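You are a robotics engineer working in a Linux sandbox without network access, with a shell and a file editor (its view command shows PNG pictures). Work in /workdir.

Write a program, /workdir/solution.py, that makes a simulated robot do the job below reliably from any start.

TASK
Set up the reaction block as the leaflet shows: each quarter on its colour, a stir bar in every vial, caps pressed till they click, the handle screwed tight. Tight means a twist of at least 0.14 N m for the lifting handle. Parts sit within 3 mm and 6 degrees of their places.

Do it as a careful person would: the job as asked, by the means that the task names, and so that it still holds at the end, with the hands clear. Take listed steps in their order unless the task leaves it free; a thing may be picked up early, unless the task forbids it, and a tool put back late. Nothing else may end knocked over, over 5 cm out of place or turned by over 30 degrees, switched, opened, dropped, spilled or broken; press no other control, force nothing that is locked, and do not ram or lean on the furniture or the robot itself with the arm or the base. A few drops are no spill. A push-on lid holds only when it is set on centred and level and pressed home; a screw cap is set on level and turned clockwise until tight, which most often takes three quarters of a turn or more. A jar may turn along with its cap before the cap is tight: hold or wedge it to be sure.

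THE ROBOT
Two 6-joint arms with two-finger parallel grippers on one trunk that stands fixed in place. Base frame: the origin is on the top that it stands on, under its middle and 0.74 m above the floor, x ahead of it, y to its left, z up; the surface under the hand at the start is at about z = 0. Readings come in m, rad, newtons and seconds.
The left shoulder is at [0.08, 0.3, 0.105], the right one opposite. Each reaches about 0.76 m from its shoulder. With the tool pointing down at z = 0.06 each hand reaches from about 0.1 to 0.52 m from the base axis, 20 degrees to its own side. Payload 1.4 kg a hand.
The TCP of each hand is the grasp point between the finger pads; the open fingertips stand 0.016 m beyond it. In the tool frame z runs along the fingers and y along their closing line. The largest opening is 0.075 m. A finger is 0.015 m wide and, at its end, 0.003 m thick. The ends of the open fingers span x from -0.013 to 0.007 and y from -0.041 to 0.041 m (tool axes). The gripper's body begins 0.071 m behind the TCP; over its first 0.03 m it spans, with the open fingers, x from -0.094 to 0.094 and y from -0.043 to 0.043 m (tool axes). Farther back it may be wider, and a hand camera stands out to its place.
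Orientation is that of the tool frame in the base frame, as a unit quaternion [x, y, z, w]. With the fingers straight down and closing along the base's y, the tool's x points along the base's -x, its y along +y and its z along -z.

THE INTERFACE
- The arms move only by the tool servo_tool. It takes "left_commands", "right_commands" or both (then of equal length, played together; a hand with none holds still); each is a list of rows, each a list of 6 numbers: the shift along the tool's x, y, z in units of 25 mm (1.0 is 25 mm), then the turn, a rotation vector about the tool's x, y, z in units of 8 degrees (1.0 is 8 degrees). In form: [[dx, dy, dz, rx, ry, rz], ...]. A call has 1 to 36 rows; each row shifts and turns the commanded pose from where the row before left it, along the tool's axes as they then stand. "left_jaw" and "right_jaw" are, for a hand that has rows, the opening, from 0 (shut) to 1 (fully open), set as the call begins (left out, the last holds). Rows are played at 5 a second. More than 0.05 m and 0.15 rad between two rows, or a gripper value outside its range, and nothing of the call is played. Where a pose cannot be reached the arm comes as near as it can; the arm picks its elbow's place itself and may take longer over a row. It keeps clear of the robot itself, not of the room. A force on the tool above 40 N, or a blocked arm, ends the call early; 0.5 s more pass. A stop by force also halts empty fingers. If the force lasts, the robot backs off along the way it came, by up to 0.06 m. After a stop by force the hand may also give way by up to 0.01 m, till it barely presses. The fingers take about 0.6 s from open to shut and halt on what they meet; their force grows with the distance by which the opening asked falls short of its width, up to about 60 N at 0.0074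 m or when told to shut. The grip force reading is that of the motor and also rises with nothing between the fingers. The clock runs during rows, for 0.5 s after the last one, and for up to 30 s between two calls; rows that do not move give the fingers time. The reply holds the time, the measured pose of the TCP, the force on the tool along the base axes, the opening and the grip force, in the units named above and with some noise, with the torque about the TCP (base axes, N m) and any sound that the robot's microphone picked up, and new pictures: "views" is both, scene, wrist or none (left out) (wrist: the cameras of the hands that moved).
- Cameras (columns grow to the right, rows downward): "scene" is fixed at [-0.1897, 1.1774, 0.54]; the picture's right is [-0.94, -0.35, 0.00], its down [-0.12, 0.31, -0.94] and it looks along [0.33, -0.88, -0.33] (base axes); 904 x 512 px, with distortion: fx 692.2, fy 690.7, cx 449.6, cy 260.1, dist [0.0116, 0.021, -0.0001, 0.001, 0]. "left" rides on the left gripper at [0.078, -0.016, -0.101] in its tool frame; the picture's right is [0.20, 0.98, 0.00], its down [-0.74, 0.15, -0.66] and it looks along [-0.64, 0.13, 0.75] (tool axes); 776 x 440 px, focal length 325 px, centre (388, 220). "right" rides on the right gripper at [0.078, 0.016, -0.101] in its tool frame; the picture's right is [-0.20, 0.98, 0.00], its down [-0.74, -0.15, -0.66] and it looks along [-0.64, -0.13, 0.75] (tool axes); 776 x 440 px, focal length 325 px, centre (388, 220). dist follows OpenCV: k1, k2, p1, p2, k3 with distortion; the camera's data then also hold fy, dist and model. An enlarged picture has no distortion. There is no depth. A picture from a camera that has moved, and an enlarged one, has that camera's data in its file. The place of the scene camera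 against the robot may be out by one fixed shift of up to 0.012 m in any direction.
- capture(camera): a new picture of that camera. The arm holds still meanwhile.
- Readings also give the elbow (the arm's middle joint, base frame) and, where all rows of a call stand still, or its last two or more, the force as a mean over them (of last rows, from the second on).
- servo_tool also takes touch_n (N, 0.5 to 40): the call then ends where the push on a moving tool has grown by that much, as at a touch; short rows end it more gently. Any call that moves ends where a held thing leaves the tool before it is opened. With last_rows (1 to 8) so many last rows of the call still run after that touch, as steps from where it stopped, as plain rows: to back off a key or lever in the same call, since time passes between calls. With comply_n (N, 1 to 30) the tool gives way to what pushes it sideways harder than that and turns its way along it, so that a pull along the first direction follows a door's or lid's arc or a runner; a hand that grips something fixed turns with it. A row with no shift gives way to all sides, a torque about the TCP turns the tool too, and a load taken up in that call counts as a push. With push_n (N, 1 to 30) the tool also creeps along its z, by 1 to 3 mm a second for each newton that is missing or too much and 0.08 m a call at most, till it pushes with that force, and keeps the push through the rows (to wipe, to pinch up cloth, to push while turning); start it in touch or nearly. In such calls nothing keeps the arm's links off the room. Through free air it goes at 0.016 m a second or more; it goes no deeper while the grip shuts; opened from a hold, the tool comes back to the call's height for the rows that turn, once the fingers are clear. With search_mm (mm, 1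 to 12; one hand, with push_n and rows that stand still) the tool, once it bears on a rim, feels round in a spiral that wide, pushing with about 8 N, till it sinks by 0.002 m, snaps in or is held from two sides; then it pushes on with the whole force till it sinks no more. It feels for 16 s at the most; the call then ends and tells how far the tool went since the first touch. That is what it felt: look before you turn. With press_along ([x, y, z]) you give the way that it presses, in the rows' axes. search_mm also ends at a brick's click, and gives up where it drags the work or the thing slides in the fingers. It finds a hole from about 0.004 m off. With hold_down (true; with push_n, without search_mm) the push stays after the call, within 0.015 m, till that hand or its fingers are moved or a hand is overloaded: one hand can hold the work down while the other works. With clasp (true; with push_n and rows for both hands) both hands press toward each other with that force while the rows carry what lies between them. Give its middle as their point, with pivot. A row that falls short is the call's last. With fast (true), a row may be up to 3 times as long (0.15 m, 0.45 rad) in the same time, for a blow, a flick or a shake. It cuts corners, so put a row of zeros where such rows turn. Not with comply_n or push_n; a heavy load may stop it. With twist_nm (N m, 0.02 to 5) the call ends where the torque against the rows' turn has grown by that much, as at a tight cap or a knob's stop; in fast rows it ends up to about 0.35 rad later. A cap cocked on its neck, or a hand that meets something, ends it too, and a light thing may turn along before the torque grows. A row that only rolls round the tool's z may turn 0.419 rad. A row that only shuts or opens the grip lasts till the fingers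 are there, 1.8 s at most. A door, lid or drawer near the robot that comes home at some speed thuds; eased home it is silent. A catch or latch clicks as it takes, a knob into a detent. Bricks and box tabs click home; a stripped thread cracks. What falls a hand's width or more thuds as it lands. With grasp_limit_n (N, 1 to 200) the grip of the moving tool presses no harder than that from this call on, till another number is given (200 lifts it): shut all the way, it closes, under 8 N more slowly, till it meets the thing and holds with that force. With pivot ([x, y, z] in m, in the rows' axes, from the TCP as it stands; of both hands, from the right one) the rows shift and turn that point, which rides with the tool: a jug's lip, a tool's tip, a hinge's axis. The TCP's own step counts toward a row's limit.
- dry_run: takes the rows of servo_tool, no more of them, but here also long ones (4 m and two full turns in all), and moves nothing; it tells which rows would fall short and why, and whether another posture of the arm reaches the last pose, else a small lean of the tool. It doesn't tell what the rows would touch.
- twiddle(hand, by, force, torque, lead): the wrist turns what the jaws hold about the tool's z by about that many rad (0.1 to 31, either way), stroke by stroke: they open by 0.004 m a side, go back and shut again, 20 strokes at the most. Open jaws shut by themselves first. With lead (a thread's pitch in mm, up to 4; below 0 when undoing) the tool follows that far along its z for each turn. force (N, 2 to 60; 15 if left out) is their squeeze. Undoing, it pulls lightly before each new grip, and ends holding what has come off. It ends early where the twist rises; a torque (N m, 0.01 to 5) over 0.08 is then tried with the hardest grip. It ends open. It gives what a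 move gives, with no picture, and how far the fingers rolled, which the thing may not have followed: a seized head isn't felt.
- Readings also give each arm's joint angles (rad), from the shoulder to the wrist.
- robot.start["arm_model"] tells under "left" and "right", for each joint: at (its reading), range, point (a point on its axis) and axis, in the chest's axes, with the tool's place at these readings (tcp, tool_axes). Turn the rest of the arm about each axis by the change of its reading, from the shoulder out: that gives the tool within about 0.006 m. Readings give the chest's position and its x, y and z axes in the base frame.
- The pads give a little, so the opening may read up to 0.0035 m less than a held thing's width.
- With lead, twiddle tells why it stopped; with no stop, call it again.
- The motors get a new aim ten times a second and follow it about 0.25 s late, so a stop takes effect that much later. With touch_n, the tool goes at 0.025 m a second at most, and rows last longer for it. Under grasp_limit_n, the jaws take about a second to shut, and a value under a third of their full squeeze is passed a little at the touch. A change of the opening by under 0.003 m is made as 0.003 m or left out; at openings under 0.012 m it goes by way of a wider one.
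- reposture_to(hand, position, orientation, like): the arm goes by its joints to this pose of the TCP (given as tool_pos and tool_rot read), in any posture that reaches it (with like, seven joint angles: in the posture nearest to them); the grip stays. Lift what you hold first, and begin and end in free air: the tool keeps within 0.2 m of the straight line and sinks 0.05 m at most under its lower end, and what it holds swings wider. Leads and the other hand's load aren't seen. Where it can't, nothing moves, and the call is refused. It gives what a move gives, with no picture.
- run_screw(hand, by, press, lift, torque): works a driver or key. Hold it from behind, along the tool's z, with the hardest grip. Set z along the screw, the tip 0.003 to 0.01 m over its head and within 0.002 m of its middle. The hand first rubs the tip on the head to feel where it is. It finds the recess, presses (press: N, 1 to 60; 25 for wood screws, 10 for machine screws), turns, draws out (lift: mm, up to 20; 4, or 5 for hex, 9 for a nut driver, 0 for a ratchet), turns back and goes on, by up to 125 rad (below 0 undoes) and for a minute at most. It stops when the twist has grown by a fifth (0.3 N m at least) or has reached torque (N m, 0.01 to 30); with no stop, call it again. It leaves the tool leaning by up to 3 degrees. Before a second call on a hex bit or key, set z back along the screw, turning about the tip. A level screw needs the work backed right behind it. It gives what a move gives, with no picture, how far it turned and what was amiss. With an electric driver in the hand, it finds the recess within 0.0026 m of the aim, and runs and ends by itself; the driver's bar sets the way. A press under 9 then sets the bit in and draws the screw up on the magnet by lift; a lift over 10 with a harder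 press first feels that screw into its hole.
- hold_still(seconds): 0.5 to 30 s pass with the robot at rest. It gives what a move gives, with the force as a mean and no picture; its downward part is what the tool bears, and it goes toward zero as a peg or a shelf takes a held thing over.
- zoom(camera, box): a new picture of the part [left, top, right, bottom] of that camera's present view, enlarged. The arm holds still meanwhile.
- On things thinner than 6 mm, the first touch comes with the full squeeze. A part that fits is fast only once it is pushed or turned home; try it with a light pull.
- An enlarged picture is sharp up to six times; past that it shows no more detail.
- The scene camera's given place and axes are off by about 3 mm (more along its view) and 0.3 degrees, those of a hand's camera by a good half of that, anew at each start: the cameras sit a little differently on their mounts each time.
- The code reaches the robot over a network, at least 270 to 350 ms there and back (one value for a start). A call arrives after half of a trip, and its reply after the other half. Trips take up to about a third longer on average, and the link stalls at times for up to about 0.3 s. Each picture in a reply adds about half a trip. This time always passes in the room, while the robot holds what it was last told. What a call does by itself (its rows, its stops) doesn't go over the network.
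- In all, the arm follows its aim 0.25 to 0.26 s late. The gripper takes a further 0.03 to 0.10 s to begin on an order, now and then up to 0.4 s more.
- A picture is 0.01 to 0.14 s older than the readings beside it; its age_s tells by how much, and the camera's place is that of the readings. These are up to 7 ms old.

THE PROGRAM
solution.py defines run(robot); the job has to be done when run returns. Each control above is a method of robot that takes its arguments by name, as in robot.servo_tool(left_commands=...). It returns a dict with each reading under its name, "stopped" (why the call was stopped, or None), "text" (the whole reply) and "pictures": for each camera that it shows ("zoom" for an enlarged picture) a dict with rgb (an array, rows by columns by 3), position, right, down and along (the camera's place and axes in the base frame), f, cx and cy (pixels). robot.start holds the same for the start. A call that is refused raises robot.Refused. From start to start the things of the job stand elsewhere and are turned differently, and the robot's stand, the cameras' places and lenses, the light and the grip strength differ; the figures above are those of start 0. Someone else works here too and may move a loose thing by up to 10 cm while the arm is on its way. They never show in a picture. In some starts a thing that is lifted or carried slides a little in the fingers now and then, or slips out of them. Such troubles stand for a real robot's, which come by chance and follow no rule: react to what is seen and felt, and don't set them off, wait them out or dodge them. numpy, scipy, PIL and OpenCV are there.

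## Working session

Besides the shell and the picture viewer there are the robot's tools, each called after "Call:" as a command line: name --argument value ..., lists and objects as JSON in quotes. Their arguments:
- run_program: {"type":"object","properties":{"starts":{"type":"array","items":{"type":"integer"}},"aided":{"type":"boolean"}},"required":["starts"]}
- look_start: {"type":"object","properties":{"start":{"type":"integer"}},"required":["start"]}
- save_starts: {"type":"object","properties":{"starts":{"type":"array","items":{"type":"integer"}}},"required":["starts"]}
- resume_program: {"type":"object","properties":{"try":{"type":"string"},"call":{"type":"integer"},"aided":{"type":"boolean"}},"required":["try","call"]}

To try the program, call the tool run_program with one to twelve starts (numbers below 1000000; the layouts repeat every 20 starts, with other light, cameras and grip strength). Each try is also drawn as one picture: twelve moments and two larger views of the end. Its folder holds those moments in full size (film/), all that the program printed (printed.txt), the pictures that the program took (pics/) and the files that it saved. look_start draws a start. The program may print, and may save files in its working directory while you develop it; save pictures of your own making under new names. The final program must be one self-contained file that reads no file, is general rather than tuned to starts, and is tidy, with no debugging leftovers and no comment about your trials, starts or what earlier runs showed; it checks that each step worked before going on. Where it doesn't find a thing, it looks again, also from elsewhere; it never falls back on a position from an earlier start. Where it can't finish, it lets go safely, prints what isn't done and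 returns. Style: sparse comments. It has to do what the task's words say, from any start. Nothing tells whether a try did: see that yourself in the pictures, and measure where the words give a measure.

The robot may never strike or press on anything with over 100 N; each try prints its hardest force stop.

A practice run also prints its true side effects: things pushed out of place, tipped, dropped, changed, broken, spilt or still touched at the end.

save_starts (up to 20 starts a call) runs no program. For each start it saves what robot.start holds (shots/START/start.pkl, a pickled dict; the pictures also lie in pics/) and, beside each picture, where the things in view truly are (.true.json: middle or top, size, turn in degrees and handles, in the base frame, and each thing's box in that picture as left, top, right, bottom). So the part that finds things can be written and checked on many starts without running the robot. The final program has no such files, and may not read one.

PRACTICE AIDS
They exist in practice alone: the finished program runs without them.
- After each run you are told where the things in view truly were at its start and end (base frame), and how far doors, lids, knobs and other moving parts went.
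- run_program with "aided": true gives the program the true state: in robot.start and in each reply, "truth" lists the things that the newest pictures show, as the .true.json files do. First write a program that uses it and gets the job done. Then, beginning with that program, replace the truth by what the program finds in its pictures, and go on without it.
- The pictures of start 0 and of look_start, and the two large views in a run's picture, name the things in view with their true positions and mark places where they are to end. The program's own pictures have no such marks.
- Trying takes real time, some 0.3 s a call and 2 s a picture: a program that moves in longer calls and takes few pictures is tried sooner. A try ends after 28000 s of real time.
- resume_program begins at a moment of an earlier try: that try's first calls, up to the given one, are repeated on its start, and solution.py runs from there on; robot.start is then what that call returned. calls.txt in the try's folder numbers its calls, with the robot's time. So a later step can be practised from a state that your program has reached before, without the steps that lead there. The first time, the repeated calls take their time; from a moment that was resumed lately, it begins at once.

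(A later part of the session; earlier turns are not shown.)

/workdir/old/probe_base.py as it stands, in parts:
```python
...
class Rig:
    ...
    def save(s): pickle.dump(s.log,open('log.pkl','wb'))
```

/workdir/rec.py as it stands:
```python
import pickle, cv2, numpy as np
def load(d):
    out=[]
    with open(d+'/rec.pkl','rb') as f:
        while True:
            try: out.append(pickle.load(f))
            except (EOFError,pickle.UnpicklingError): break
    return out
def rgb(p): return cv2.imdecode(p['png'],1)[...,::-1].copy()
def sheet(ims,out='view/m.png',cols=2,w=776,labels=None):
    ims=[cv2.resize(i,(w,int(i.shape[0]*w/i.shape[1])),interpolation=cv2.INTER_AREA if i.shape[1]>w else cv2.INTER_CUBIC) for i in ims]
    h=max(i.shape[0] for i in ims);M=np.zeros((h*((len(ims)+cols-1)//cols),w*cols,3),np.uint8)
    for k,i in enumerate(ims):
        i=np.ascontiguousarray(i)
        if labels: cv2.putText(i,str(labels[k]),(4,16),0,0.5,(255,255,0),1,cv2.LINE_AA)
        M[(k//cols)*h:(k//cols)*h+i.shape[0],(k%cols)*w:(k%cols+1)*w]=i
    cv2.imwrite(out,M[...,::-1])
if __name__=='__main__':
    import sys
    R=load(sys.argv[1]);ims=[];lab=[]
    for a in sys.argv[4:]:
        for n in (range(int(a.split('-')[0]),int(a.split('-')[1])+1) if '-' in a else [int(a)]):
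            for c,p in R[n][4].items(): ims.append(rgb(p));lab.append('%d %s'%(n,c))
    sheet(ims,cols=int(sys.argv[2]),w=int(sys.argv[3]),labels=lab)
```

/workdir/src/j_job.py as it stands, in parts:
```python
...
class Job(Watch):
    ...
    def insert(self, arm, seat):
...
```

Call:
run_program --starts '[132,134,135,136,137,139,140,142,144,145,147,150]'

```text
start 132: the program ran to its end; ended at 1342 s after 642 calls; force stops 0; side effects: none; picture: runs/028_start132/film.png
truly, at the start (base frame, m): round stirrer middle [0.334, 0.069, 0.059], turned -96.0 degrees; insulating ring middle [0.456, 0.433, 0.02], turned -53.0 degrees; red quarter block middle [0.45, 0.25, 0.023], turned -90.0 degrees; glass vial middle [0.414, -0.09, 0.037], turned -114.0 degrees; short stir bar middle [0.285, -0.085, 0.018], turned -90.0 degrees; yellow quarter block middle [0.27, 0.48, 0.023], turned 109.0 degrees; glass vial middle [0.542, -0.25, 0.013], turned 96.0 degrees; short stir bar middle [0.285, -0.155, 0.018], turned -90.0 degrees; green quarter block middle [0.29, 0.24, 0.023], turned -90.0 degrees; glass vial middle [0.384, -0.381, 0.031], turned 143.0 degrees; short stir bar middle [0.285, -0.225, 0.018], turned -90.0 degrees; blue quarter block middle [0.285, 0.335, 0.023], turned -90.0 degrees; glass vial middle [0.444, -0.263, 0.037], turned -171.0 degrees; short stir bar middle [0.285, -0.295, 0.018], turned -90.0 degrees; temperature probe middle [0.364, 0.209, 0.056], turned -90.0 degrees; vial cap middle [0.322, -0.072, 0.012], turned 169.0 degrees
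truly, at the end (base frame, m): round stirrer middle [0.334, 0.069, 0.059], turned -96.0 degrees; insulating ring middle [0.356, 0.067, 0.08], turned -109.0 degrees; red quarter block middle [0.384, 0.033, 0.089], turned -96.0 degrees; glass vial middle [0.385, 0.089, 0.108], turned 145.0 degrees; short stir bar middle [0.335, 0.096, 0.084], turned -142.0 degrees; yellow quarter block middle [0.39, 0.095, 0.089], turned -5.0 degrees; glass vial middle [0.326, 0.043, 0.108], turned -170.0 degrees; short stir bar middle [0.389, 0.089, 0.084], turned 109.0 degrees; green quarter block middle [0.328, 0.101, 0.089], turned 85.0 degrees; glass vial middle [0.38, 0.038, 0.108], turned -16.0 degrees; short stir bar middle [0.327, 0.042, 0.084], turned -14.0 degrees; blue quarter block middle [0.321, 0.039, 0.089], turned 173.0 degrees; glass vial middle [0.333, 0.095, 0.108], turned -112.0 degrees; short stir bar middle [0.379, 0.038, 0.084], turned -167.0 degrees; temperature probe middle [0.361, 0.014, 0.127], turned -84.0 degrees; vial cap middle [0.385, 0.089, 0.137], turned 59.0 degrees

start 134: the program ran to its end; ended at 1376 s after 667 calls; force stops 0; side effects: none; picture: runs/028_start134/film.png
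truly, at the start (base frame, m): round stirrer middle [0.365, 0.026, 0.059], turned 83.0 degrees; insulating ring middle [0.442, 0.422, 0.019], turned 69.0 degrees; red quarter block middle [0.45, 0.2, 0.023], turned -90.0 degrees; glass vial middle [0.426, -0.122, 0.037], turned 176.0 degrees; yellow quarter block middle [0.274, 0.421, 0.023], turned -59.0 degrees; glass vial middle [0.33, -0.213, 0.037], turned 98.0 degrees; short stir bar middle [0.285, -0.205, 0.018], turned -90.0 degrees; green quarter block middle [0.29, 0.19, 0.023], turned -90.0 degrees; glass vial middle [0.409, -0.34, 0.037], turned -22.0 degrees; short stir bar middle [0.285, -0.275, 0.018], turned -90.0 degrees; blue quarter block middle [0.285, 0.285, 0.023], turned -90.0 degrees; glass vial middle [0.259, -0.419, 0.031], turned 83.0 degrees; short stir bar middle [0.285, -0.345, 0.018], turned -90.0 degrees; temperature probe middle [0.364, 0.159, 0.056], turned -90.0 degrees; vial cap middle [0.371, -0.104, 0.012], turned -80.0 degrees; vial cap middle [0.504, -0.242, 0.011], turned 155.0 degrees
truly, at the end (base frame, m): round stirrer middle [0.41, 0.01, 0.059], turned 85.0 degrees; insulating ring middle [0.387, 0.013, 0.08], turned -30.0 degrees; red quarter block middle [0.359, 0.047, 0.089], turned 85.0 degrees; glass vial middle [0.358, -0.012, 0.108], turned -177.0 degrees; short stir bar middle [0.415, 0.037, 0.084], turned 174.0 degrees; yellow quarter block middle [0.353, -0.016, 0.089], turned 175.0 degrees; glass vial middle [0.416, 0.037, 0.108], turned 54.0 degrees; short stir bar middle [0.365, 0.042, 0.084], turned 73.0 degrees; green quarter block middle [0.417, -0.022, 0.089], turned -95.0 degrees; glass vial middle [0.412, -0.015, 0.108], turned -3.0 degrees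; blue quarter block middle [0.421, 0.042, 0.089], turned -5.0 degrees; glass vial middle [0.364, 0.041, 0.108], turned 13.0 degrees; short stir bar middle [0.356, -0.012, 0.084], turned -54.0 degrees; temperature probe middle [0.384, 0.064, 0.127], turned -102.0 degrees; vial cap middle [0.412, -0.015, 0.137], turned -101.0 degrees; vial cap middle [0.358, -0.012, 0.137], turned 179.0 degrees

start 135: the program ran to its end; ended at 1392 s after 664 calls; force stops 0; side effects: none; picture: runs/028_start135/film.png
truly, at the start (base frame, m): round stirrer middle [0.198, 0.019, 0.059], turned -84.0 degrees; insulating ring middle [0.333, 0.361, 0.02], turned -81.0 degrees; red quarter block middle [0.357, 0.2, 0.023], turned -179.0 degrees; glass vial middle [0.442, -0.308, 0.013], turned -82.0 degrees; yellow quarter block middle [0.19, 0.454, 0.02], turned 33.0 degrees; glass vial middle [0.312, -0.187, 0.037], turned -8.0 degrees; green quarter block middle [0.148, 0.177, 0.023], turned 126.0 degrees; glass vial middle [0.399, -0.238, 0.037], turned -128.0 degrees; short stir bar middle [0.185, -0.275, 0.018], turned -90.0 degrees; blue quarter block middle [0.185, 0.285, 0.023], turned -90.0 degrees; glass vial middle [0.396, -0.425, 0.031], turned -95.0 degrees; short stir bar middle [0.185, -0.345, 0.018], turned -90.0 degrees; temperature probe middle [0.264, 0.159, 0.056], turned -90.0 degrees; vial cap middle [0.288, -0.434, 0.006], turned -122.0 degrees; vial cap middle [0.25, -0.223, 0.012], turned 28.0 degrees; vial cap middle [0.335, -0.306, 0.012], turned -113.0 degrees
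truly, at the end (base frame, m): round stirrer middle [0.198, 0.019, 0.059], turned -84.0 degrees; insulating ring middle [0.22, 0.022, 0.08], turned -152.0 degrees; red quarter block middle [0.255, -0.007, 0.089], turned -84.0 degrees; glass vial middle [0.25, -0.002, 0.108], turned -7.0 degrees; short stir bar middle [0.245, 0.051, 0.084], turned 153.0 degrees; yellow quarter block middle [0.248, 0.057, 0.089], turned 6.0 degrees; glass vial middle [0.244, 0.051, 0.108], turned -68.0 degrees; short stir bar middle [0.193, 0.045, 0.084], turned 111.0 degrees; green quarter block middle [0.186, 0.05, 0.089], turned 96.0 degrees; glass vial middle [0.192, 0.045, 0.108], turned -126.0 degrees; short stir bar middle [0.197, -0.007, 0.084], turned -145.0 degrees; blue quarter block middle [0.192, -0.013, 0.089], turned -174.0 degrees; glass vial middle [0.197, -0.007, 0.108], turned -22.0 degrees; short stir bar middle [0.249, -0.002, 0.084], turned -159.0 degrees; temperature probe middle [0.237, -0.029, 0.127], turned -79.0 degrees; vial cap middle [0.25, -0.002, 0.137], turned -68.0 degrees

start 136: the program ran to its end; ended at 1382 s after 654 calls; force stops 0; side effects: none; picture: runs/028_start136/film.png
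truly, at the start (base frame, m): round stirrer middle [0.308, 0.114, 0.059], turned -88.0 degrees; insulating ring middle [0.493, 0.494, 0.018], turned 54.0 degrees; red quarter block middle [0.451, 0.326, 0.023], turned -44.0 degrees; short stir bar middle [0.285, -0.035, 0.018], turned -90.0 degrees; yellow quarter block middle [0.229, 0.492, 0.021], turned 138.0 degrees; glass vial middle [0.308, -0.325, 0.013], turned 6.0 degrees; short stir bar middle [0.285, -0.105, 0.018], turned -90.0 degrees; green quarter block middle [0.29, 0.29, 0.023], turned -90.0 degrees; glass vial middle [0.345, -0.095, 0.037], turned -178.0 degrees; blue quarter block middle [0.285, 0.385, 0.023], turned -90.0 degrees; glass vial middle [0.449, -0.324, 0.031], turned -127.0 degrees; temperature probe middle [0.364, 0.259, 0.056], turned -90.0 degrees; vial cap middle [0.352, -0.007, 0.012], turned 159.0 degrees; vial cap middle [0.379, -0.3, 0.01], turned 6.0 degrees; vial cap middle [0.246, -0.126, 0.012], turned -3.0 degrees; vial cap middle [0.423, -0.069, 0.012], turned 31.0 degrees
truly, at the end (base frame, m): round stirrer middle [0.308, 0.114, 0.059], turned -88.0 degrees; insulating ring middle [0.331, 0.115, 0.08], turned 5.0 degrees; red quarter block middle [0.364, 0.085, 0.089], turned -88.0 degrees; glass vial middle [0.305, 0.087, 0.108], turned 50.0 degrees; short stir bar middle [0.357, 0.143, 0.084], turned -172.0 degrees; yellow quarter block middle [0.361, 0.147, 0.089], turned 2.0 degrees; glass vial middle [0.358, 0.09, 0.108], turned 141.0 degrees; short stir bar middle [0.304, 0.141, 0.084], turned -139.0 degrees; green quarter block middle [0.299, 0.145, 0.089], turned 92.0 degrees; glass vial middle [0.357, 0.141, 0.108], turned 89.0 degrees; short stir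 bar middle [0.36, 0.088, 0.084], turned 2.0 degrees; blue quarter block middle [0.3, 0.082, 0.089], turned -179.0 degrees; glass vial middle [0.305, 0.14, 0.108], turned 153.0 degrees; short stir bar middle [0.308, 0.087, 0.084], turned -64.0 degrees; temperature probe middle [0.344, 0.063, 0.127], turned -84.0 degrees; vial cap middle [0.305, 0.14, 0.137], turned 44.0 degrees

start 137: the program ran to its end; ended at 1386 s after 638 calls; force stops 0; side effects: none; picture: runs/028_start137/film.png
truly, at the start (base frame, m): round stirrer middle [0.284, 0.011, 0.059], turned -88.0 degrees; insulating ring middle [0.415, 0.409, 0.019], turned -51.0 degrees; red quarter block middle [0.402, 0.245, 0.023], turned 127.0 degrees; glass vial middle [0.431, -0.118, 0.037], turned 121.0 degrees; short stir bar middle [0.235, -0.135, 0.018], turned -90.0 degrees; yellow quarter block middle [0.203, 0.407, 0.023], turned 149.0 degrees; glass vial middle [0.401, -0.166, 0.037], turned 98.0 degrees; short stir bar middle [0.235, -0.205, 0.018], turned -90.0 degrees; green quarter block middle [0.24, 0.19, 0.023], turned -90.0 degrees; glass vial middle [0.372, -0.212, 0.037], turned 118.0 degrees; short stir bar middle [0.235, -0.275, 0.018], turned -90.0 degrees; blue quarter block middle [0.235, 0.285, 0.023], turned -90.0 degrees; glass vial middle [0.364, -0.431, 0.013], turned -12.0 degrees; short stir bar middle [0.235, -0.345, 0.018], turned -90.0 degrees; temperature probe middle [0.314, 0.159, 0.056], turned -90.0 degrees; vial cap middle [0.293, -0.136, 0.012], turned -65.0 degrees
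truly, at the end (base frame, m): round stirrer middle [0.284, 0.011, 0.059], turned -88.0 degrees; insulating ring middle [0.307, 0.012, 0.08], turned -120.0 degrees; red quarter block middle [0.338, -0.019, 0.089], turned -88.0 degrees; glass vial middle [0.281, -0.016, 0.108], turned 136.0 degrees; short stir bar middle [0.332, 0.042, 0.084], turned 167.0 degrees; yellow quarter block middle [0.337, 0.044, 0.089], turned 2.0 degrees; glass vial middle [0.333, 0.038, 0.108], turned 22.0 degrees; short stir bar middle [0.334, -0.013, 0.084], turned -166.0 degrees; green quarter block middle [0.273, 0.042, 0.089], turned 92.0 degrees; glass vial middle [0.278, 0.038, 0.108], turned 7.0 degrees; short stir bar middle [0.281, -0.017, 0.084], turned 88.0 degrees; blue quarter block middle [0.276, -0.021, 0.089], turned -178.0 degrees; glass vial middle [0.333, -0.013, 0.108], turned 171.0 degrees; short stir bar middle [0.277, 0.037, 0.084], turned 93.0 degrees; temperature probe middle [0.317, -0.04, 0.127], turned -95.0 degrees; vial cap middle [0.278, 0.038, 0.137], turned -50.0 degrees

start 139: the program ran to its end; ended at 1476 s after 650 calls; force stops 0; side effects: none; picture: runs/028_start139/film.png
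truly, at the start (base frame, m): round stirrer middle [0.219, -0.035, 0.059], turned -94.0 degrees; insulating ring middle [0.408, 0.335, 0.02], turned -102.0 degrees; red quarter block middle [0.4, 0.15, 0.023], turned -90.0 degrees; glass vial middle [0.498, -0.303, 0.013], turned 90.0 degrees; short stir bar middle [0.235, -0.185, 0.018], turned -90.0 degrees; yellow quarter block middle [0.191, 0.347, 0.023], turned 62.0 degrees; glass vial middle [0.198, -0.282, 0.037], turned -88.0 degrees; short stir bar middle [0.235, -0.255, 0.018], turned -90.0 degrees; glass vial middle [0.353, -0.477, 0.031], turned -83.0 degrees; short stir bar middle [0.235, -0.325, 0.018], turned -90.0 degrees; glass vial middle [0.369, -0.201, 0.037], turned -39.0 degrees; short stir bar middle [0.235, -0.395, 0.018], turned -90.0 degrees; temperature probe middle [0.314, 0.109, 0.056], turned -90.0 degrees; vial cap middle [0.32, -0.185, 0.012], turned -90.0 degrees; vial cap middle [0.279, -0.271, 0.012], turned 3.0 degrees; vial cap middle [0.186, -0.333, 0.011], turned 52.0 degrees
truly, at the end (base frame, m): round stirrer middle [0.219, -0.035, 0.059], turned -94.0 degrees; insulating ring middle [0.242, -0.037, 0.08], turned -173.0 degrees; red quarter block middle [0.272, -0.07, 0.089], turned -94.0 degrees; glass vial middle [0.267, -0.064, 0.108], turned -149.0 degrees; yellow quarter block middle [0.275, -0.007, 0.089], turned -4.0 degrees; glass vial middle [0.214, -0.06, 0.108], turned 103.0 degrees; short stir bar middle [0.209, -0.055, 0.084], turned 38.0 degrees; green quarter block middle [0.213, -0.003, 0.089], turned 86.0 degrees; glass vial middle [0.27, -0.012, 0.108], turned -43.0 degrees; short stir bar middle [0.217, -0.01, 0.084], turned 89.0 degrees; blue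 quarter block middle [0.208, -0.066, 0.089], turned 176.0 degrees; glass vial middle [0.217, -0.008, 0.108], turned 41.0 degrees; short stir bar middle [0.266, -0.06, 0.084], turned -123.0 degrees; temperature probe middle [0.249, -0.087, 0.127], turned -109.0 degrees; vial cap middle [0.27, -0.012, 0.137], turned -89.0 degrees; vial cap middle [0.217, -0.008, 0.137], turned 93.0 degrees

start 140: the program ran to its end; ended at 1361 s after 645 calls; force stops 0; side effects: none; picture: runs/028_start140/film.png
truly, at the start (base frame, m): round stirrer middle [0.219, 0.023, 0.059], turned -89.0 degrees; insulating ring middle [0.378, 0.38, 0.019], turned 174.0 degrees; red quarter block middle [0.366, 0.207, 0.023], turned -11.0 degrees; glass vial middle [0.391, -0.124, 0.037], turned -117.0 degrees; yellow quarter block middle [0.186, 0.416, 0.023], turned -96.0 degrees; glass vial middle [0.199, -0.431, 0.031], turned -9.0 degrees; green quarter block middle [0.19, 0.19, 0.023], turned -90.0 degrees; glass vial middle [0.291, -0.43, 0.031], turned 143.0 degrees; short stir bar middle [0.185, -0.275, 0.018], turned -90.0 degrees; blue quarter block middle [0.243, 0.304, 0.023], turned -95.0 degrees; glass vial middle [0.232, -0.351, 0.037], turned -89.0 degrees; short stir bar middle [0.185, -0.345, 0.018], turned -90.0 degrees; temperature probe middle [0.264, 0.159, 0.056], turned -90.0 degrees; vial cap middle [0.24, -0.097, 0.012], turned -141.0 degrees; vial cap middle [0.224, -0.166, 0.012], turned 123.0 degrees; vial cap middle [0.135, -0.245, 0.011], turned -152.0 degrees
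truly, at the end (base frame, m): round stirrer middle [0.219, 0.023, 0.059], turned -89.0 degrees; insulating ring middle [0.241, 0.023, 0.08], turned 98.0 degrees; red quarter block middle [0.273, -0.008, 0.089], turned -88.0 degrees; glass vial middle [0.267, 0.05, 0.108], turned 109.0 degrees; short stir bar middle [0.264, 0.047, 0.084], turned 152.0 degrees; yellow quarter block middle [0.272, 0.055, 0.089], turned 1.0 degrees; glass vial middle [0.214, 0.049, 0.108], turned -40.0 degrees; short stir bar middle [0.214, -0.004, 0.084], turned 88.0 degrees; green quarter block middle [0.209, 0.054, 0.089], turned 91.0 degrees; glass vial middle [0.216, -0.004, 0.108], turned -149.0 degrees; short stir bar middle [0.213, 0.05, 0.084], turned 98.0 degrees; blue quarter block middle [0.21, -0.009, 0.089], turned -180.0 degrees; glass vial middle [0.268, -0.002, 0.108], turned 108.0 degrees; short stir bar middle [0.267, -0.004, 0.084], turned -164.0 degrees; temperature probe middle [0.252, -0.03, 0.127], turned -81.0 degrees; vial cap middle [0.268, -0.002, 0.137], turned -165.0 degrees

start 142: the program ran to its end; ended at 1301 s after 618 calls; force stops 0; side effects: none; picture: runs/028_start142/film.png
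truly, at the start (base frame, m): round stirrer middle [0.316, 0.126, 0.059], turned -95.0 degrees; insulating ring middle [0.472, 0.501, 0.019], turned 93.0 degrees; red quarter block middle [0.44, 0.31, 0.023], turned -59.0 degrees; glass vial middle [0.496, -0.034, 0.037], turned 28.0 degrees; short stir bar middle [0.285, -0.035, 0.018], turned -90.0 degrees; yellow quarter block middle [0.247, 0.504, 0.023], turned 71.0 degrees; glass vial middle [0.397, -0.249, 0.037], turned 140.0 degrees; short stir bar middle [0.285, -0.105, 0.018], turned -90.0 degrees; green quarter block middle [0.29, 0.29, 0.023], turned -90.0 degrees; glass vial middle [0.365, -0.329, 0.031], turned 0.0 degrees; short stir bar middle [0.285, -0.175, 0.018], turned -90.0 degrees; blue quarter block middle [0.285, 0.385, 0.023], turned -90.0 degrees; glass vial middle [0.479, -0.324, 0.031], turned 72.0 degrees; short stir bar middle [0.285, -0.245, 0.018], turned -90.0 degrees; temperature probe middle [0.364, 0.259, 0.056], turned -90.0 degrees; vial cap middle [0.357, -0.002, 0.012], turned -107.0 degrees
truly, at the end (base frame, m): round stirrer middle [0.316, 0.126, 0.059], turned -95.0 degrees; insulating ring middle [0.338, 0.123, 0.08], turned 30.0 degrees; red quarter block middle [0.366, 0.09, 0.089], turned -95.0 degrees; glass vial middle [0.367, 0.149, 0.108], turned -81.0 degrees; short stir bar middle [0.314, 0.153, 0.084], turned -143.0 degrees; yellow quarter block middle [0.372, 0.153, 0.089], turned -5.0 degrees; glass vial middle [0.315, 0.153, 0.108], turned 169.0 degrees; short stir bar middle [0.367, 0.15, 0.084], turned -178.0 degrees; green quarter block middle [0.31, 0.159, 0.089], turned 85.0 degrees; glass vial middle [0.361, 0.096, 0.108], turned 32.0 degrees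; short stir bar middle [0.36, 0.093, 0.084], turned 8.0 degrees; blue quarter block middle [0.304, 0.095, 0.089], turned 175.0 degrees; glass vial middle [0.31, 0.099, 0.108], turned 113.0 degrees; short stir bar middle [0.311, 0.1, 0.084], turned -51.0 degrees; temperature probe middle [0.344, 0.071, 0.127], turned -85.0 degrees; vial cap middle [0.367, 0.149, 0.137], turned 105.0 degrees

start 144: the program ran to its end; ended at 1349 s after 623 calls; force stops 0; side effects: none; picture: runs/028_start144/film.png
truly, at the start (base frame, m): round stirrer middle [0.329, 0.02, 0.059], turned -90.0 degrees; insulating ring middle [0.428, 0.385, 0.02], turned -85.0 degrees; red quarter block middle [0.471, 0.212, 0.023], turned 9.0 degrees; glass vial middle [0.55, -0.282, 0.013], turned 83.0 degrees; yellow quarter block middle [0.256, 0.428, 0.023], turned -141.0 degrees; glass vial middle [0.387, -0.346, 0.037], turned 53.0 degrees; short stir bar middle [0.285, -0.205, 0.018], turned -90.0 degrees; green quarter block middle [0.247, 0.168, 0.023], turned -82.0 degrees; glass vial middle [0.481, -0.324, 0.037], turned -95.0 degrees; short stir bar middle [0.285, -0.275, 0.018], turned -90.0 degrees; blue quarter block middle [0.282, 0.326, 0.023], turned -50.0 degrees; glass vial middle [0.499, -0.416, 0.031], turned -143.0 degrees; short stir bar middle [0.285, -0.345, 0.018], turned -90.0 degrees; temperature probe middle [0.373, 0.156, 0.056], turned -90.0 degrees; vial cap middle [0.353, -0.112, 0.012], turned 140.0 degrees; vial cap middle [0.415, -0.24, 0.012], turned -148.0 degrees
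truly, at the end (base frame, m): round stirrer middle [0.329, 0.02, 0.059], turned -90.0 degrees; insulating ring middle [0.352, 0.02, 0.08], turned -133.0 degrees; red quarter block middle [0.383, -0.013, 0.089], turned -90.0 degrees; glass vial middle [0.324, -0.006, 0.108], turned 104.0 degrees; short stir bar middle [0.377, 0.049, 0.084], turned -157.0 degrees; yellow quarter block middle [0.384, 0.051, 0.089], turned -1.0 degrees; glass vial middle [0.378, 0.045, 0.108], turned -161.0 degrees; short stir bar middle [0.379, -0.01, 0.084], turned 2.0 degrees; green quarter block middle [0.321, 0.052, 0.089], turned 89.0 degrees; glass vial middle [0.326, 0.047, 0.108], turned -32.0 degrees; short stir bar middle [0.326, 0.046, 0.084], turned 90.0 degrees; blue quarter block middle [0.32, -0.011, 0.089], turned 180.0 degrees; glass vial middle [0.378, -0.007, 0.108], turned 41.0 degrees; short stir bar middle [0.323, -0.009, 0.084], turned -44.0 degrees; temperature probe middle [0.36, -0.033, 0.127], turned -102.0 degrees; vial cap middle [0.378, 0.045, 0.137], turned 36.0 degrees

start 145: the program ran to its end; ended at 1373 s after 673 calls; force stops 0; side effects: none; picture: runs/028_start145/film.png
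truly, at the start (base frame, m): round stirrer middle [0.326, 0.02, 0.059], turned -90.0 degrees; insulating ring middle [0.492, 0.364, 0.02], turned 111.0 degrees; red quarter block middle [0.448, 0.209, 0.023], turned -89.0 degrees; glass vial middle [0.541, -0.236, 0.013], turned 99.0 degrees; short stir bar middle [0.285, -0.135, 0.018], turned -90.0 degrees; yellow quarter block middle [0.249, 0.412, 0.023], turned -168.0 degrees; glass vial middle [0.341, -0.275, 0.037], turned -146.0 degrees; short stir bar middle [0.285, -0.205, 0.018], turned -90.0 degrees; glass vial middle [0.386, -0.432, 0.031], turned -1.0 degrees; short stir bar middle [0.285, -0.275, 0.018], turned -90.0 degrees; blue quarter block middle [0.256, 0.308, 0.023], turned 34.0 degrees; glass vial middle [0.253, -0.288, 0.037], turned 102.0 degrees; short stir bar middle [0.285, -0.345, 0.018], turned -90.0 degrees; temperature probe middle [0.363, 0.167, 0.056], turned -89.0 degrees; vial cap middle [0.357, -0.093, 0.012], turned 83.0 degrees; vial cap middle [0.245, -0.2, 0.012], turned 96.0 degrees
truly, at the end (base frame, m): round stirrer middle [0.325, 0.02, 0.059], turned -90.0 degrees; insulating ring middle [0.348, 0.021, 0.08], turned 64.0 degrees; red quarter block middle [0.379, -0.012, 0.089], turned -90.0 degrees; glass vial middle [0.32, -0.006, 0.108], turned 67.0 degrees; short stir bar middle [0.374, 0.048, 0.084], turned 175.0 degrees; yellow quarter block middle [0.379, 0.051, 0.089], turned 0.0 degrees; glass vial middle [0.32, 0.046, 0.108], turned -88.0 degrees; short stir bar middle [0.318, 0.046, 0.084], turned -47.0 degrees; green quarter block middle [0.316, 0.051, 0.089], turned 90.0 degrees; glass vial middle [0.374, -0.007, 0.108], turned -165.0 degrees;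 short stir bar middle [0.373, -0.009, 0.084], turned 176.0 degrees; blue quarter block middle [0.316, -0.012, 0.089], turned 180.0 degrees; glass vial middle [0.374, 0.046, 0.108], turned 89.0 degrees; short stir bar middle [0.32, -0.003, 0.084], turned -63.0 degrees; temperature probe middle [0.358, -0.031, 0.127], turned -101.0 degrees; vial cap middle [0.32, -0.006, 0.137], turned 39.0 degrees

start 147: the program ran to its end; ended at 1324 s after 606 calls; force stops 0; side effects: none; picture: runs/028_start147/film.png
truly, at the start (base frame, m): round stirrer middle [0.31, 0.121, 0.059], turned -98.0 degrees; insulating ring middle [0.463, 0.47, 0.02], turned 156.0 degrees; red quarter block middle [0.45, 0.303, 0.023], turned 52.0 degrees; glass vial middle [0.445, -0.034, 0.037], turned -90.0 degrees; short stir bar middle [0.275, -0.034, 0.018], turned -90.0 degrees; yellow quarter block middle [0.242, 0.499, 0.023], turned 166.0 degrees; glass vial middle [0.404, -0.128, 0.037], turned -169.0 degrees; short stir bar middle [0.276, -0.104, 0.018], turned -90.0 degrees; green quarter block middle [0.29, 0.29, 0.023], turned -90.0 degrees; glass vial middle [0.448, -0.317, 0.031], turned 3.0 degrees; short stir bar middle [0.276, -0.174, 0.018], turned -90.0 degrees; blue quarter block middle [0.248, 0.387, 0.023], turned -145.0 degrees; glass vial middle [0.358, -0.152, 0.037], turned 78.0 degrees; short stir bar middle [0.276, -0.244, 0.018], turned -90.0 degrees; temperature probe middle [0.364, 0.259, 0.056], turned -90.0 degrees; vial cap middle [0.372, -0.021, 0.012], turned 34.0 degrees
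truly, at the end (base frame, m): round stirrer middle [0.31, 0.121, 0.059], turned -98.0 degrees; insulating ring middle [0.332, 0.119, 0.08], turned 97.0 degrees; red quarter block middle [0.36, 0.083, 0.089], turned -97.0 degrees; glass vial middle [0.362, 0.141, 0.108], turned 158.0 degrees; short stir bar middle [0.311, 0.148, 0.084], turned -157.0 degrees; yellow quarter block middle [0.368, 0.146, 0.089], turned -7.0 degrees; glass vial middle [0.303, 0.096, 0.108], turned -150.0 degrees; short stir bar middle [0.364, 0.14, 0.084], turned -162.0 degrees; green quarter block middle [0.305, 0.154, 0.089], turned 82.0 degrees; glass vial middle [0.356, 0.088, 0.108], turned -161.0 degrees; short stir bar middle [0.355, 0.087, 0.084], turned 10.0 degrees; blue quarter block middle [0.297, 0.091, 0.089], turned 173.0 degrees; glass vial middle [0.309, 0.149, 0.108], turned 106.0 degrees; short stir bar middle [0.304, 0.097, 0.084], turned -51.0 degrees; temperature probe middle [0.336, 0.064, 0.127], turned -92.0 degrees; vial cap middle [0.362, 0.141, 0.137], turned -71.0 degrees

start 150: the program ran to its end; ended at 1476 s after 682 calls; force stops 0; side effects: none; picture: runs/028_start150/film.png
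truly, at the start (base frame, m): round stirrer middle [0.316, 0.174, 0.059], turned -88.0 degrees; insulating ring middle [0.422, 0.523, 0.02], turned 77.0 degrees; red quarter block middle [0.45, 0.35, 0.023], turned -90.0 degrees; glass vial middle [0.549, -0.11, 0.013], turned 93.0 degrees; short stir bar middle [0.285, 0.015, 0.018], turned -90.0 degrees; yellow quarter block middle [0.251, 0.556, 0.023], turned 35.0 degrees; glass vial middle [0.41, -0.272, 0.031], turned 76.0 degrees; short stir bar middle [0.285, -0.055, 0.018], turned -90.0 degrees; green quarter block middle [0.29, 0.34, 0.023], turned -90.0 degrees; short stir bar middle [0.285, -0.125, 0.018], turned -90.0 degrees; blue quarter block middle [0.285, 0.435, 0.023], turned -90.0 degrees; glass vial middle [0.477, -0.014, 0.037], turned 31.0 degrees; temperature probe middle [0.364, 0.309, 0.056], turned -90.0 degrees; vial cap middle [0.33, 0.045, 0.012], turned 98.0 degrees; vial cap middle [0.341, -0.043, 0.012], turned 6.0 degrees; vial cap middle [0.411, -0.138, 0.012], turned 178.0 degrees
truly, at the end (base frame, m): round stirrer middle [0.316, 0.174, 0.059], turned -88.0 degrees; insulating ring middle [0.338, 0.174, 0.08], turned 20.0 degrees; red quarter block middle [0.371, 0.143, 0.089], turned -89.0 degrees; glass vial middle [0.313, 0.147, 0.108], turned 154.0 degrees; yellow quarter block middle [0.368, 0.207, 0.089], turned 2.0 degrees; glass vial middle [0.312, 0.2, 0.108], turned 162.0 degrees; short stir bar middle [0.364, 0.201, 0.084], turned -162.0 degrees; green quarter block middle [0.306, 0.205, 0.089], turned 91.0 degrees; glass vial middle [0.365, 0.149, 0.108], turned 88.0 degrees; blue quarter block middle [0.308, 0.142, 0.089], turned -178.0 degrees; glass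 vial middle [0.363, 0.202, 0.108], turned 48.0 degrees; temperature probe middle [0.351, 0.123, 0.127], turned -95.0 degrees; vial cap middle [0.365, 0.149, 0.137], turned 123.0 degrees; vial cap middle [0.363, 0.202, 0.137], turned 93.0 degrees; vial cap middle [0.312, 0.2, 0.137], turned 174.0 degrees; vial cap middle [0.313, 0.147, 0.137], turned -28.0 degrees
```

```bash
cd /workdir; for d in runs/028_start*; do echo "$d: printed=[$(cat $d/printed.txt | head -c 300)] captures_after_60=$(awk '$1>60 && /capture/' $d/calls.txt | wc -l) first=$(awk '$1>60 && /capture/ {printf "%s ", $1}' $d/calls.txt | head -c 120)"; done; ls runs/028_start134 runs/028_start134/film; head -60 runs/028_start134/calls.txt | cut -c1-140
```

```text
runs/028_start132: printed=[] captures_after_60=0 first=
runs/028_start134: printed=[] captures_after_60=9 first=71 73 75 87 89 91 245 247 249 
runs/028_start135: printed=[] captures_after_60=0 first=
runs/028_start136: printed=[] captures_after_60=0 first=
runs/028_start137: printed=[] captures_after_60=0 first=
runs/028_start139: printed=[] captures_after_60=3 first=96 98 100 
runs/028_start140: printed=[] captures_after_60=0 first=
runs/028_start142: printed=[] captures_after_60=0 first=
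runs/028_start144: printed=[] captures_after_60=0 first=
runs/028_start145: printed=[] captures_after_60=0 first=
runs/028_start147: printed=[] captures_after_60=0 first=
runs/028_start150: printed=[] captures_after_60=3 first=111 113 115 
runs/028_start134:
calls.txt
film
film.png
pics
printed.txt
solution.py

runs/028_start134/film:
00_0s.png
01_42s.png
02_83s.png
03_156s.png
04_233s.png
05_324s.png
06_450s.png
07_639s.png
08_838s.png
09_1044s.png
10_1219s.png
11_1376s.png
1 2.0 s servo_tool
2 2.3 s capture
3 5.2 s servo_tool
4 5.5 s capture
5 7.9 s servo_tool
6 8.3 s capture
7 12.1 s servo_tool
8 12.4 s capture
9 16.5 s servo_tool
10 16.8 s capture
11 21.8 s servo_tool
12 22.1 s capture
13 26.2 s servo_tool
14 26.5 s capture
15 29.0 s servo_tool
16 29.3 s capture
17 31.5 s servo_tool
18 31.8 s capture
19 34.8 s servo_tool
20 35.1 s capture
21 37.5 s servo_tool
22 37.8 s capture
23 41.6 s servo_tool
24 41.9 s capture
25 46.1 s servo_tool
26 46.4 s capture
27 51.4 s servo_tool
28 51.8 s capture
29 55.8 s servo_tool
30 56.1 s capture
31 58.6 s servo_tool
32 59.0 s capture
33 64.4 s servo_tool
34 64.7 s capture
35 69.9 s servo_tool
36 70.2 s zoom
37 78.2 s servo_tool
38 78.5 s zoom
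39 83.5 s servo_tool
40 83.8 s capture
41 89.0 s servo_tool
42 89.4 s zoom
43 97.6 s servo_tool
44 97.9 s zoom
45 105.9 s servo_tool
46 106.2 s zoom
47 114.2 s servo_tool
48 114.6 s zoom
49 119.5 s servo_tool
50 124.2 s servo_tool
51 124.5 s capture
52 129.8 s servo_tool
53 130.1 s zoom
54 138.4 s servo_tool
55 138.7 s zoom
56 147.1 s servo_tool
57 147.4 s zoom
58 155.9 s servo_tool
59 156.2 s zoom
60 175.5 s servo_tool
```

View /workdir/runs/028_start134/film.png

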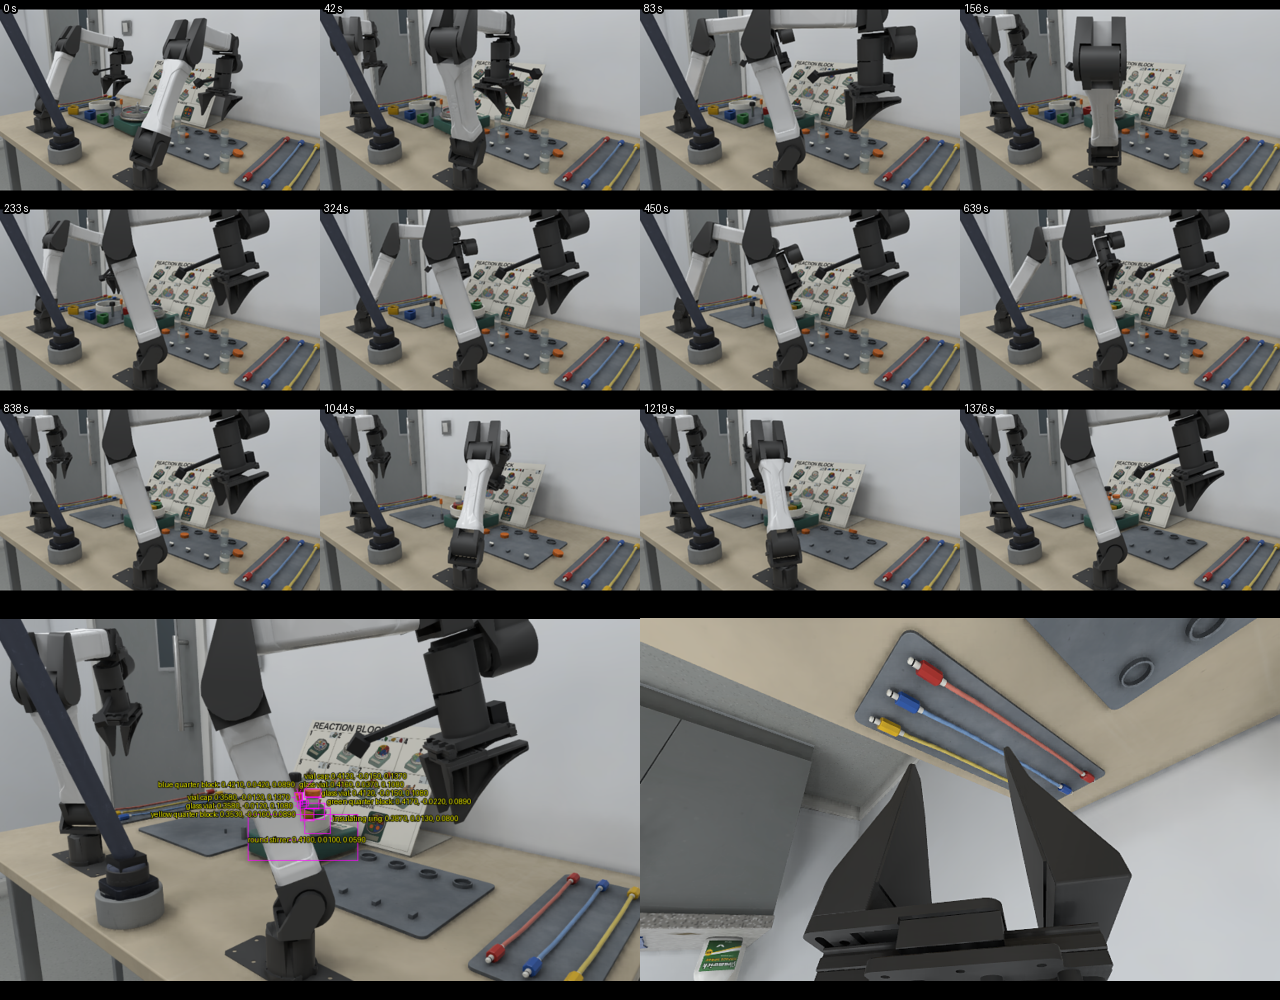

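```bash
cd /workdir && python3 - <<'E'
from PIL import Image, ImageDraw
import glob
fs=sorted(glob.glob('runs/028_start134/film/*.png'))
ims=[Image.open(f).convert('RGB') for f in fs]
print(ims[0].size)
W,H=ims[0].size
box=(int(W*0.3),int(H*0.35),int(W*0.68),int(H*0.8))
w,h=420,int(420*(box[3]-box[1])/(box[2]-box[0]))
S=Image.new('RGB',(w*3,h*3))
for i,(im,f) in enumerate(zip(ims[:9],fs)):
    c=im.crop(box).resize((w,h),Image.LANCZOS); ImageDraw.Draw(c).text((4,4),f.split('/')[-1],fill='yellow')
    S.paste(c,((i%3)*w,(i//3)*h))
S.save('view/m.png')
E
sed -n 58,125p runs/028_start134/calls.txt | awk '{printf "%s %s %s | ", $1,$2,$4}'; echo; ls runs/028_start134/pics/*.png | head -70 | xargs -n1 basename | tr '\n' ' '; cat dev/mp.py
```

```text
(640, 400)
58 155.9 servo_tool | 59 156.2 zoom | 60 175.5 servo_tool | 61 178.2 servo_tool | 62 178.5 zoom | 63 180.5 servo_tool | 64 180.8 zoom | 65 182.5 servo_tool | 66 184.1 servo_tool | 67 185.7 servo_tool | 68 188.2 servo_tool | 69 189.4 servo_tool | 70 191.7 servo_tool | 71 192.0 capture | 72 194.4 servo_tool | 73 194.7 capture | 74 197.6 servo_tool | 75 197.9 capture | 76 204.2 servo_tool | 77 204.6 zoom | 78 206.6 servo_tool | 79 206.9 zoom | 80 208.5 servo_tool | 81 210.1 servo_tool | 82 211.5 servo_tool | 83 213.4 servo_tool | 84 216.0 servo_tool | 85 217.2 servo_tool | 86 219.6 servo_tool | 87 219.9 capture | 88 222.5 servo_tool | 89 222.8 capture | 90 225.7 servo_tool | 91 226.1 capture | 92 232.8 servo_tool | 93 233.1 zoom | 94 235.2 servo_tool | 95 235.5 zoom | 96 237.2 servo_tool | 97 238.8 servo_tool | 98 240.5 servo_tool | 99 242.3 servo_tool | 100 246.9 servo_tool | 101 247.2 zoom | 102 249.3 servo_tool | 103 250.6 servo_tool | 104 251.8 servo_tool | 105 252.1 zoom | 106 253.6 servo_tool | 107 253.9 zoom | 108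 255.3 servo_tool | 109 256.5 servo_tool | 110 257.8 servo_tool | 111 259.0 servo_tool | 112 260.2 servo_tool | 113 261.8 servo_tool | 114 263.0 servo_tool | 115 264.1 servo_tool | 116 265.3 servo_tool | 117 267.3 servo_tool | 118 267.6 zoom | 119 271.7 servo_tool | 120 272.0 zoom | 121 273.6 servo_tool | 122 275.4 servo_tool | 123 276.9 servo_tool | 124 278.7 servo_tool | 125 281.5 servo_tool | 
000_left.png 000_right.png 000_scene.png 002_left.png 005_left.png 007_left.png 010_left.png 012_left.png 015_left.png 017_left.png 020_left.png 022_right.png 025_right.png 027_right.png 030_right.png 032_right.png 035_right.png 037_right.png 040_right.png 043_left.png 046_zoom.png 049_zoom.png 052_left.png 055_zoom.png 058_zoom.png 061_zoom.png 064_zoom.png 068_right.png 070_zoom.png 073_zoom.png 076_zoom.png 079_zoom.png 083_zoom.png 085_zoom.png 093_left.png 095_left.png 098_left.png 100_zoom.png 102_zoom.png 112_left.png 114_left.png 116_left.png 119_zoom.png 121_zoom.png 128_zoom.png 132_zoom.png 134_zoom.png 146_zoom.png 148_zoom.png 155_zoom.png 157_zoom.png 160_zoom.png 164_zoom.png 171_zoom.png 174_zoom.png 176_zoom.png 184_zoom.png 186_zoom.png 189_zoom.png 190_zoom.png 200_zoom.png 202_zoom.png 209_zoom.png 217_zoom.png 225_zoom.png 229_zoom.png 232_zoom.png 235_zoom.png 245_zoom.png 247_zoom.png import sys,glob,cv2
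sys.path.insert(0,'/workdir')
import rec
d,cols,w=sys.argv[1],int(sys.argv[2]),int(sys.argv[3])
fs=sorted(glob.glob('/workdir/runs/%s/pics/*.png'%d),key=lambda f:int(f.split('/')[-1].split('_')[0]))
num=lambda f:int(f.split('/')[-1].split('_')[0])
sel=[]
for a in sys.argv[4:]:
    lo,hi=(a.split('-')*2)[:2] if '-' in a else (a,a)
    sel+=[f for f in fs if int(lo)<=num(f)<=int(hi)]
rec.sheet([cv2.imread(f)[...,::-1] for f in sel],'/workdir/view/m.png',cols,w,[f.split('/')[-1] for f in sel])
print(len(sel))
```

View /workdir/view/m.png

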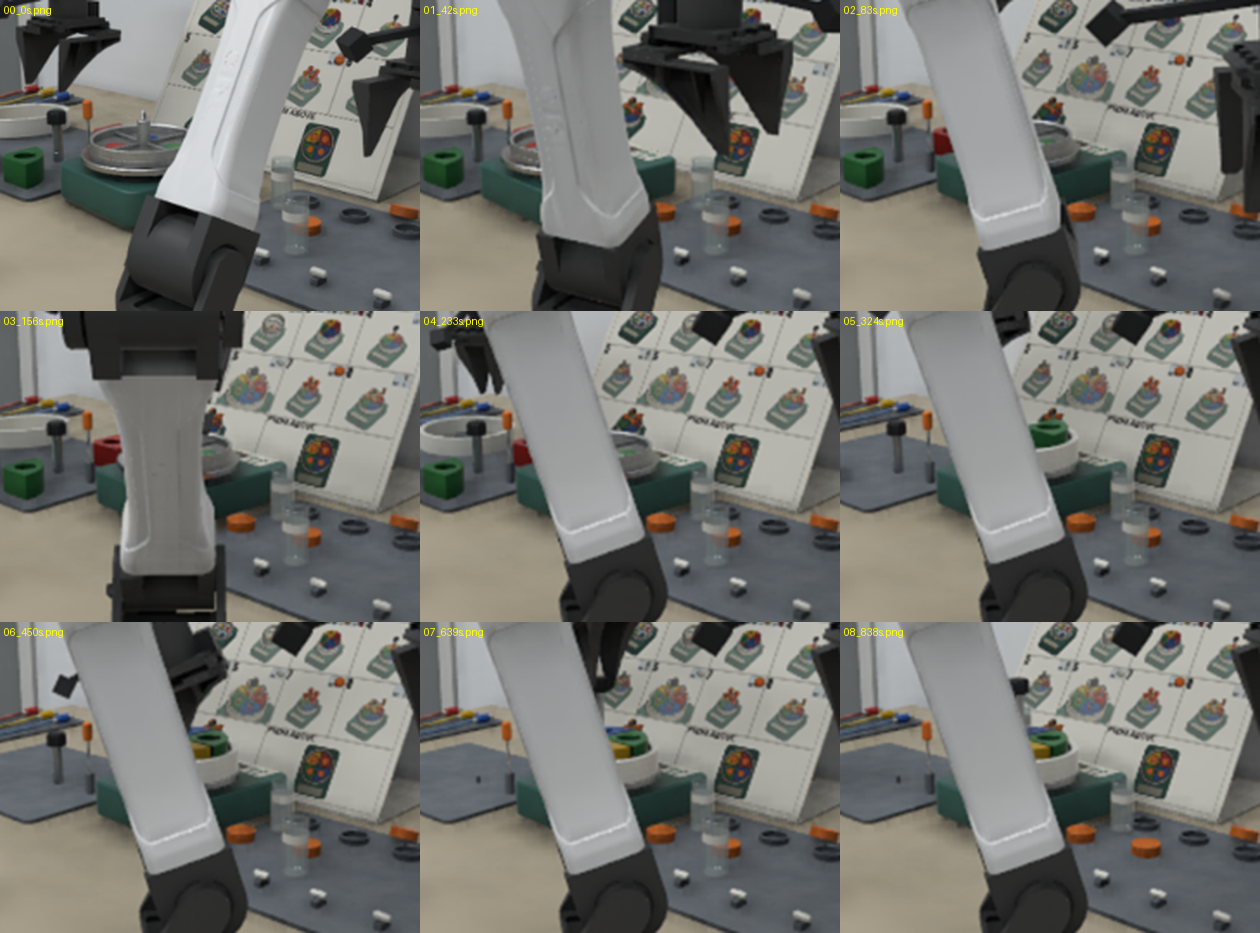

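```bash
cd /workdir && python3 - <<'E'
import json,glob
for f in sorted(glob.glob('runs/028_start134/pics/*.json'))[:28]:
    j=json.load(open(f)); print(f.split('/')[-1], [round(x,3) for x in j['position']], [round(x,2) for x in j['along']])
E
python3 dev/mp.py 028_start134 4 320 12-61; cp view/m.png view/a.png; python3 dev/mp.py 028_start134 4 320 83-134; cp view/m.png view/b.png
python3 - <<'E'
import sys,glob,cv2
sys.path.insert(0,'/workdir')
import rec
ims,names=[],[]
for d in sorted(glob.glob('/workdir/runs/028_start*')):
    fs=sorted(glob.glob(d+'/pics/*_zoom.png'),key=lambda f:int(f.split('/')[-1].split('_')[0]))
    ims.append(cv2.imread(fs[-1])[...,::-1]); names.append(d.split('_')[-1])
rec.sheet(ims,'/workdir/view/c.png',4,330,names)
E
```

```text
000_left.json [0.321, 0.28, 0.214] [0.63, 0.13, -0.77]
000_right.json [0.324, -0.279, 0.222] [0.62, -0.13, -0.77]
000_scene.json [-0.339, -0.697, 0.361] [0.72, 0.65, -0.23]
002_left.json [0.26, 0.271, 0.272] [0.79, 0.09, -0.6]
005_left.json [0.189, 0.147, 0.279] [0.67, -0.48, -0.57]
007_left.json [0.109, 0.234, 0.269] [0.64, -0.4, -0.66]
010_left.json [0.237, 0.378, 0.273] [0.18, -0.64, -0.75]
012_left.json [0.135, 0.283, 0.268] [0.72, 0.14, -0.68]
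015_left.json [0.283, 0.317, 0.275] [-0.34, 0.55, -0.76]
017_left.json [0.236, 0.402, 0.273] [0.57, 0.57, -0.59]
020_left.json [0.123, 0.351, 0.269] [0.37, 0.65, -0.66]
022_right.json [0.262, -0.272, 0.274] [0.8, -0.09, -0.6]
025_right.json [0.191, -0.146, 0.282] [0.68, 0.49, -0.55]
027_right.json [0.108, -0.235, 0.271] [0.63, 0.39, -0.67]
030_right.json [0.237, -0.377, 0.274] [0.18, 0.64, -0.74]
032_right.json [0.134, -0.284, 0.269] [0.71, -0.13, -0.69]
035_right.json [0.284, -0.319, 0.277] [-0.35, -0.55, -0.76]
037_right.json [0.235, -0.402, 0.274] [0.57, -0.57, -0.6]
040_right.json [0.123, -0.352, 0.271] [0.37, -0.65, -0.66]
043_left.json [0.204, 0.118, 0.271] [0.68, -0.49, -0.55]
046_zoom.json [0.277, 0.272, 0.229] [-0.03, -0.89, -0.45]
049_zoom.json [0.208, 0.127, 0.325] [0.54, -0.09, -0.84]
052_left.json [0.244, 0.101, 0.273] [0.7, -0.46, -0.55]
055_zoom.json [0.31, 0.254, 0.229] [0.01, -0.9, -0.44]
058_zoom.json [0.283, 0.079, 0.304] [0.49, -0.01, -0.87]
061_zoom.json [0.289, 0.149, 0.314] [0.09, -0.64, -0.76]
064_zoom.json [0.169, 0.049, 0.28] [0.73, 0.12, -0.67]
068_right.json [0.247, -0.082, 0.275] [0.69, 0.48, -0.54]
19
15
```

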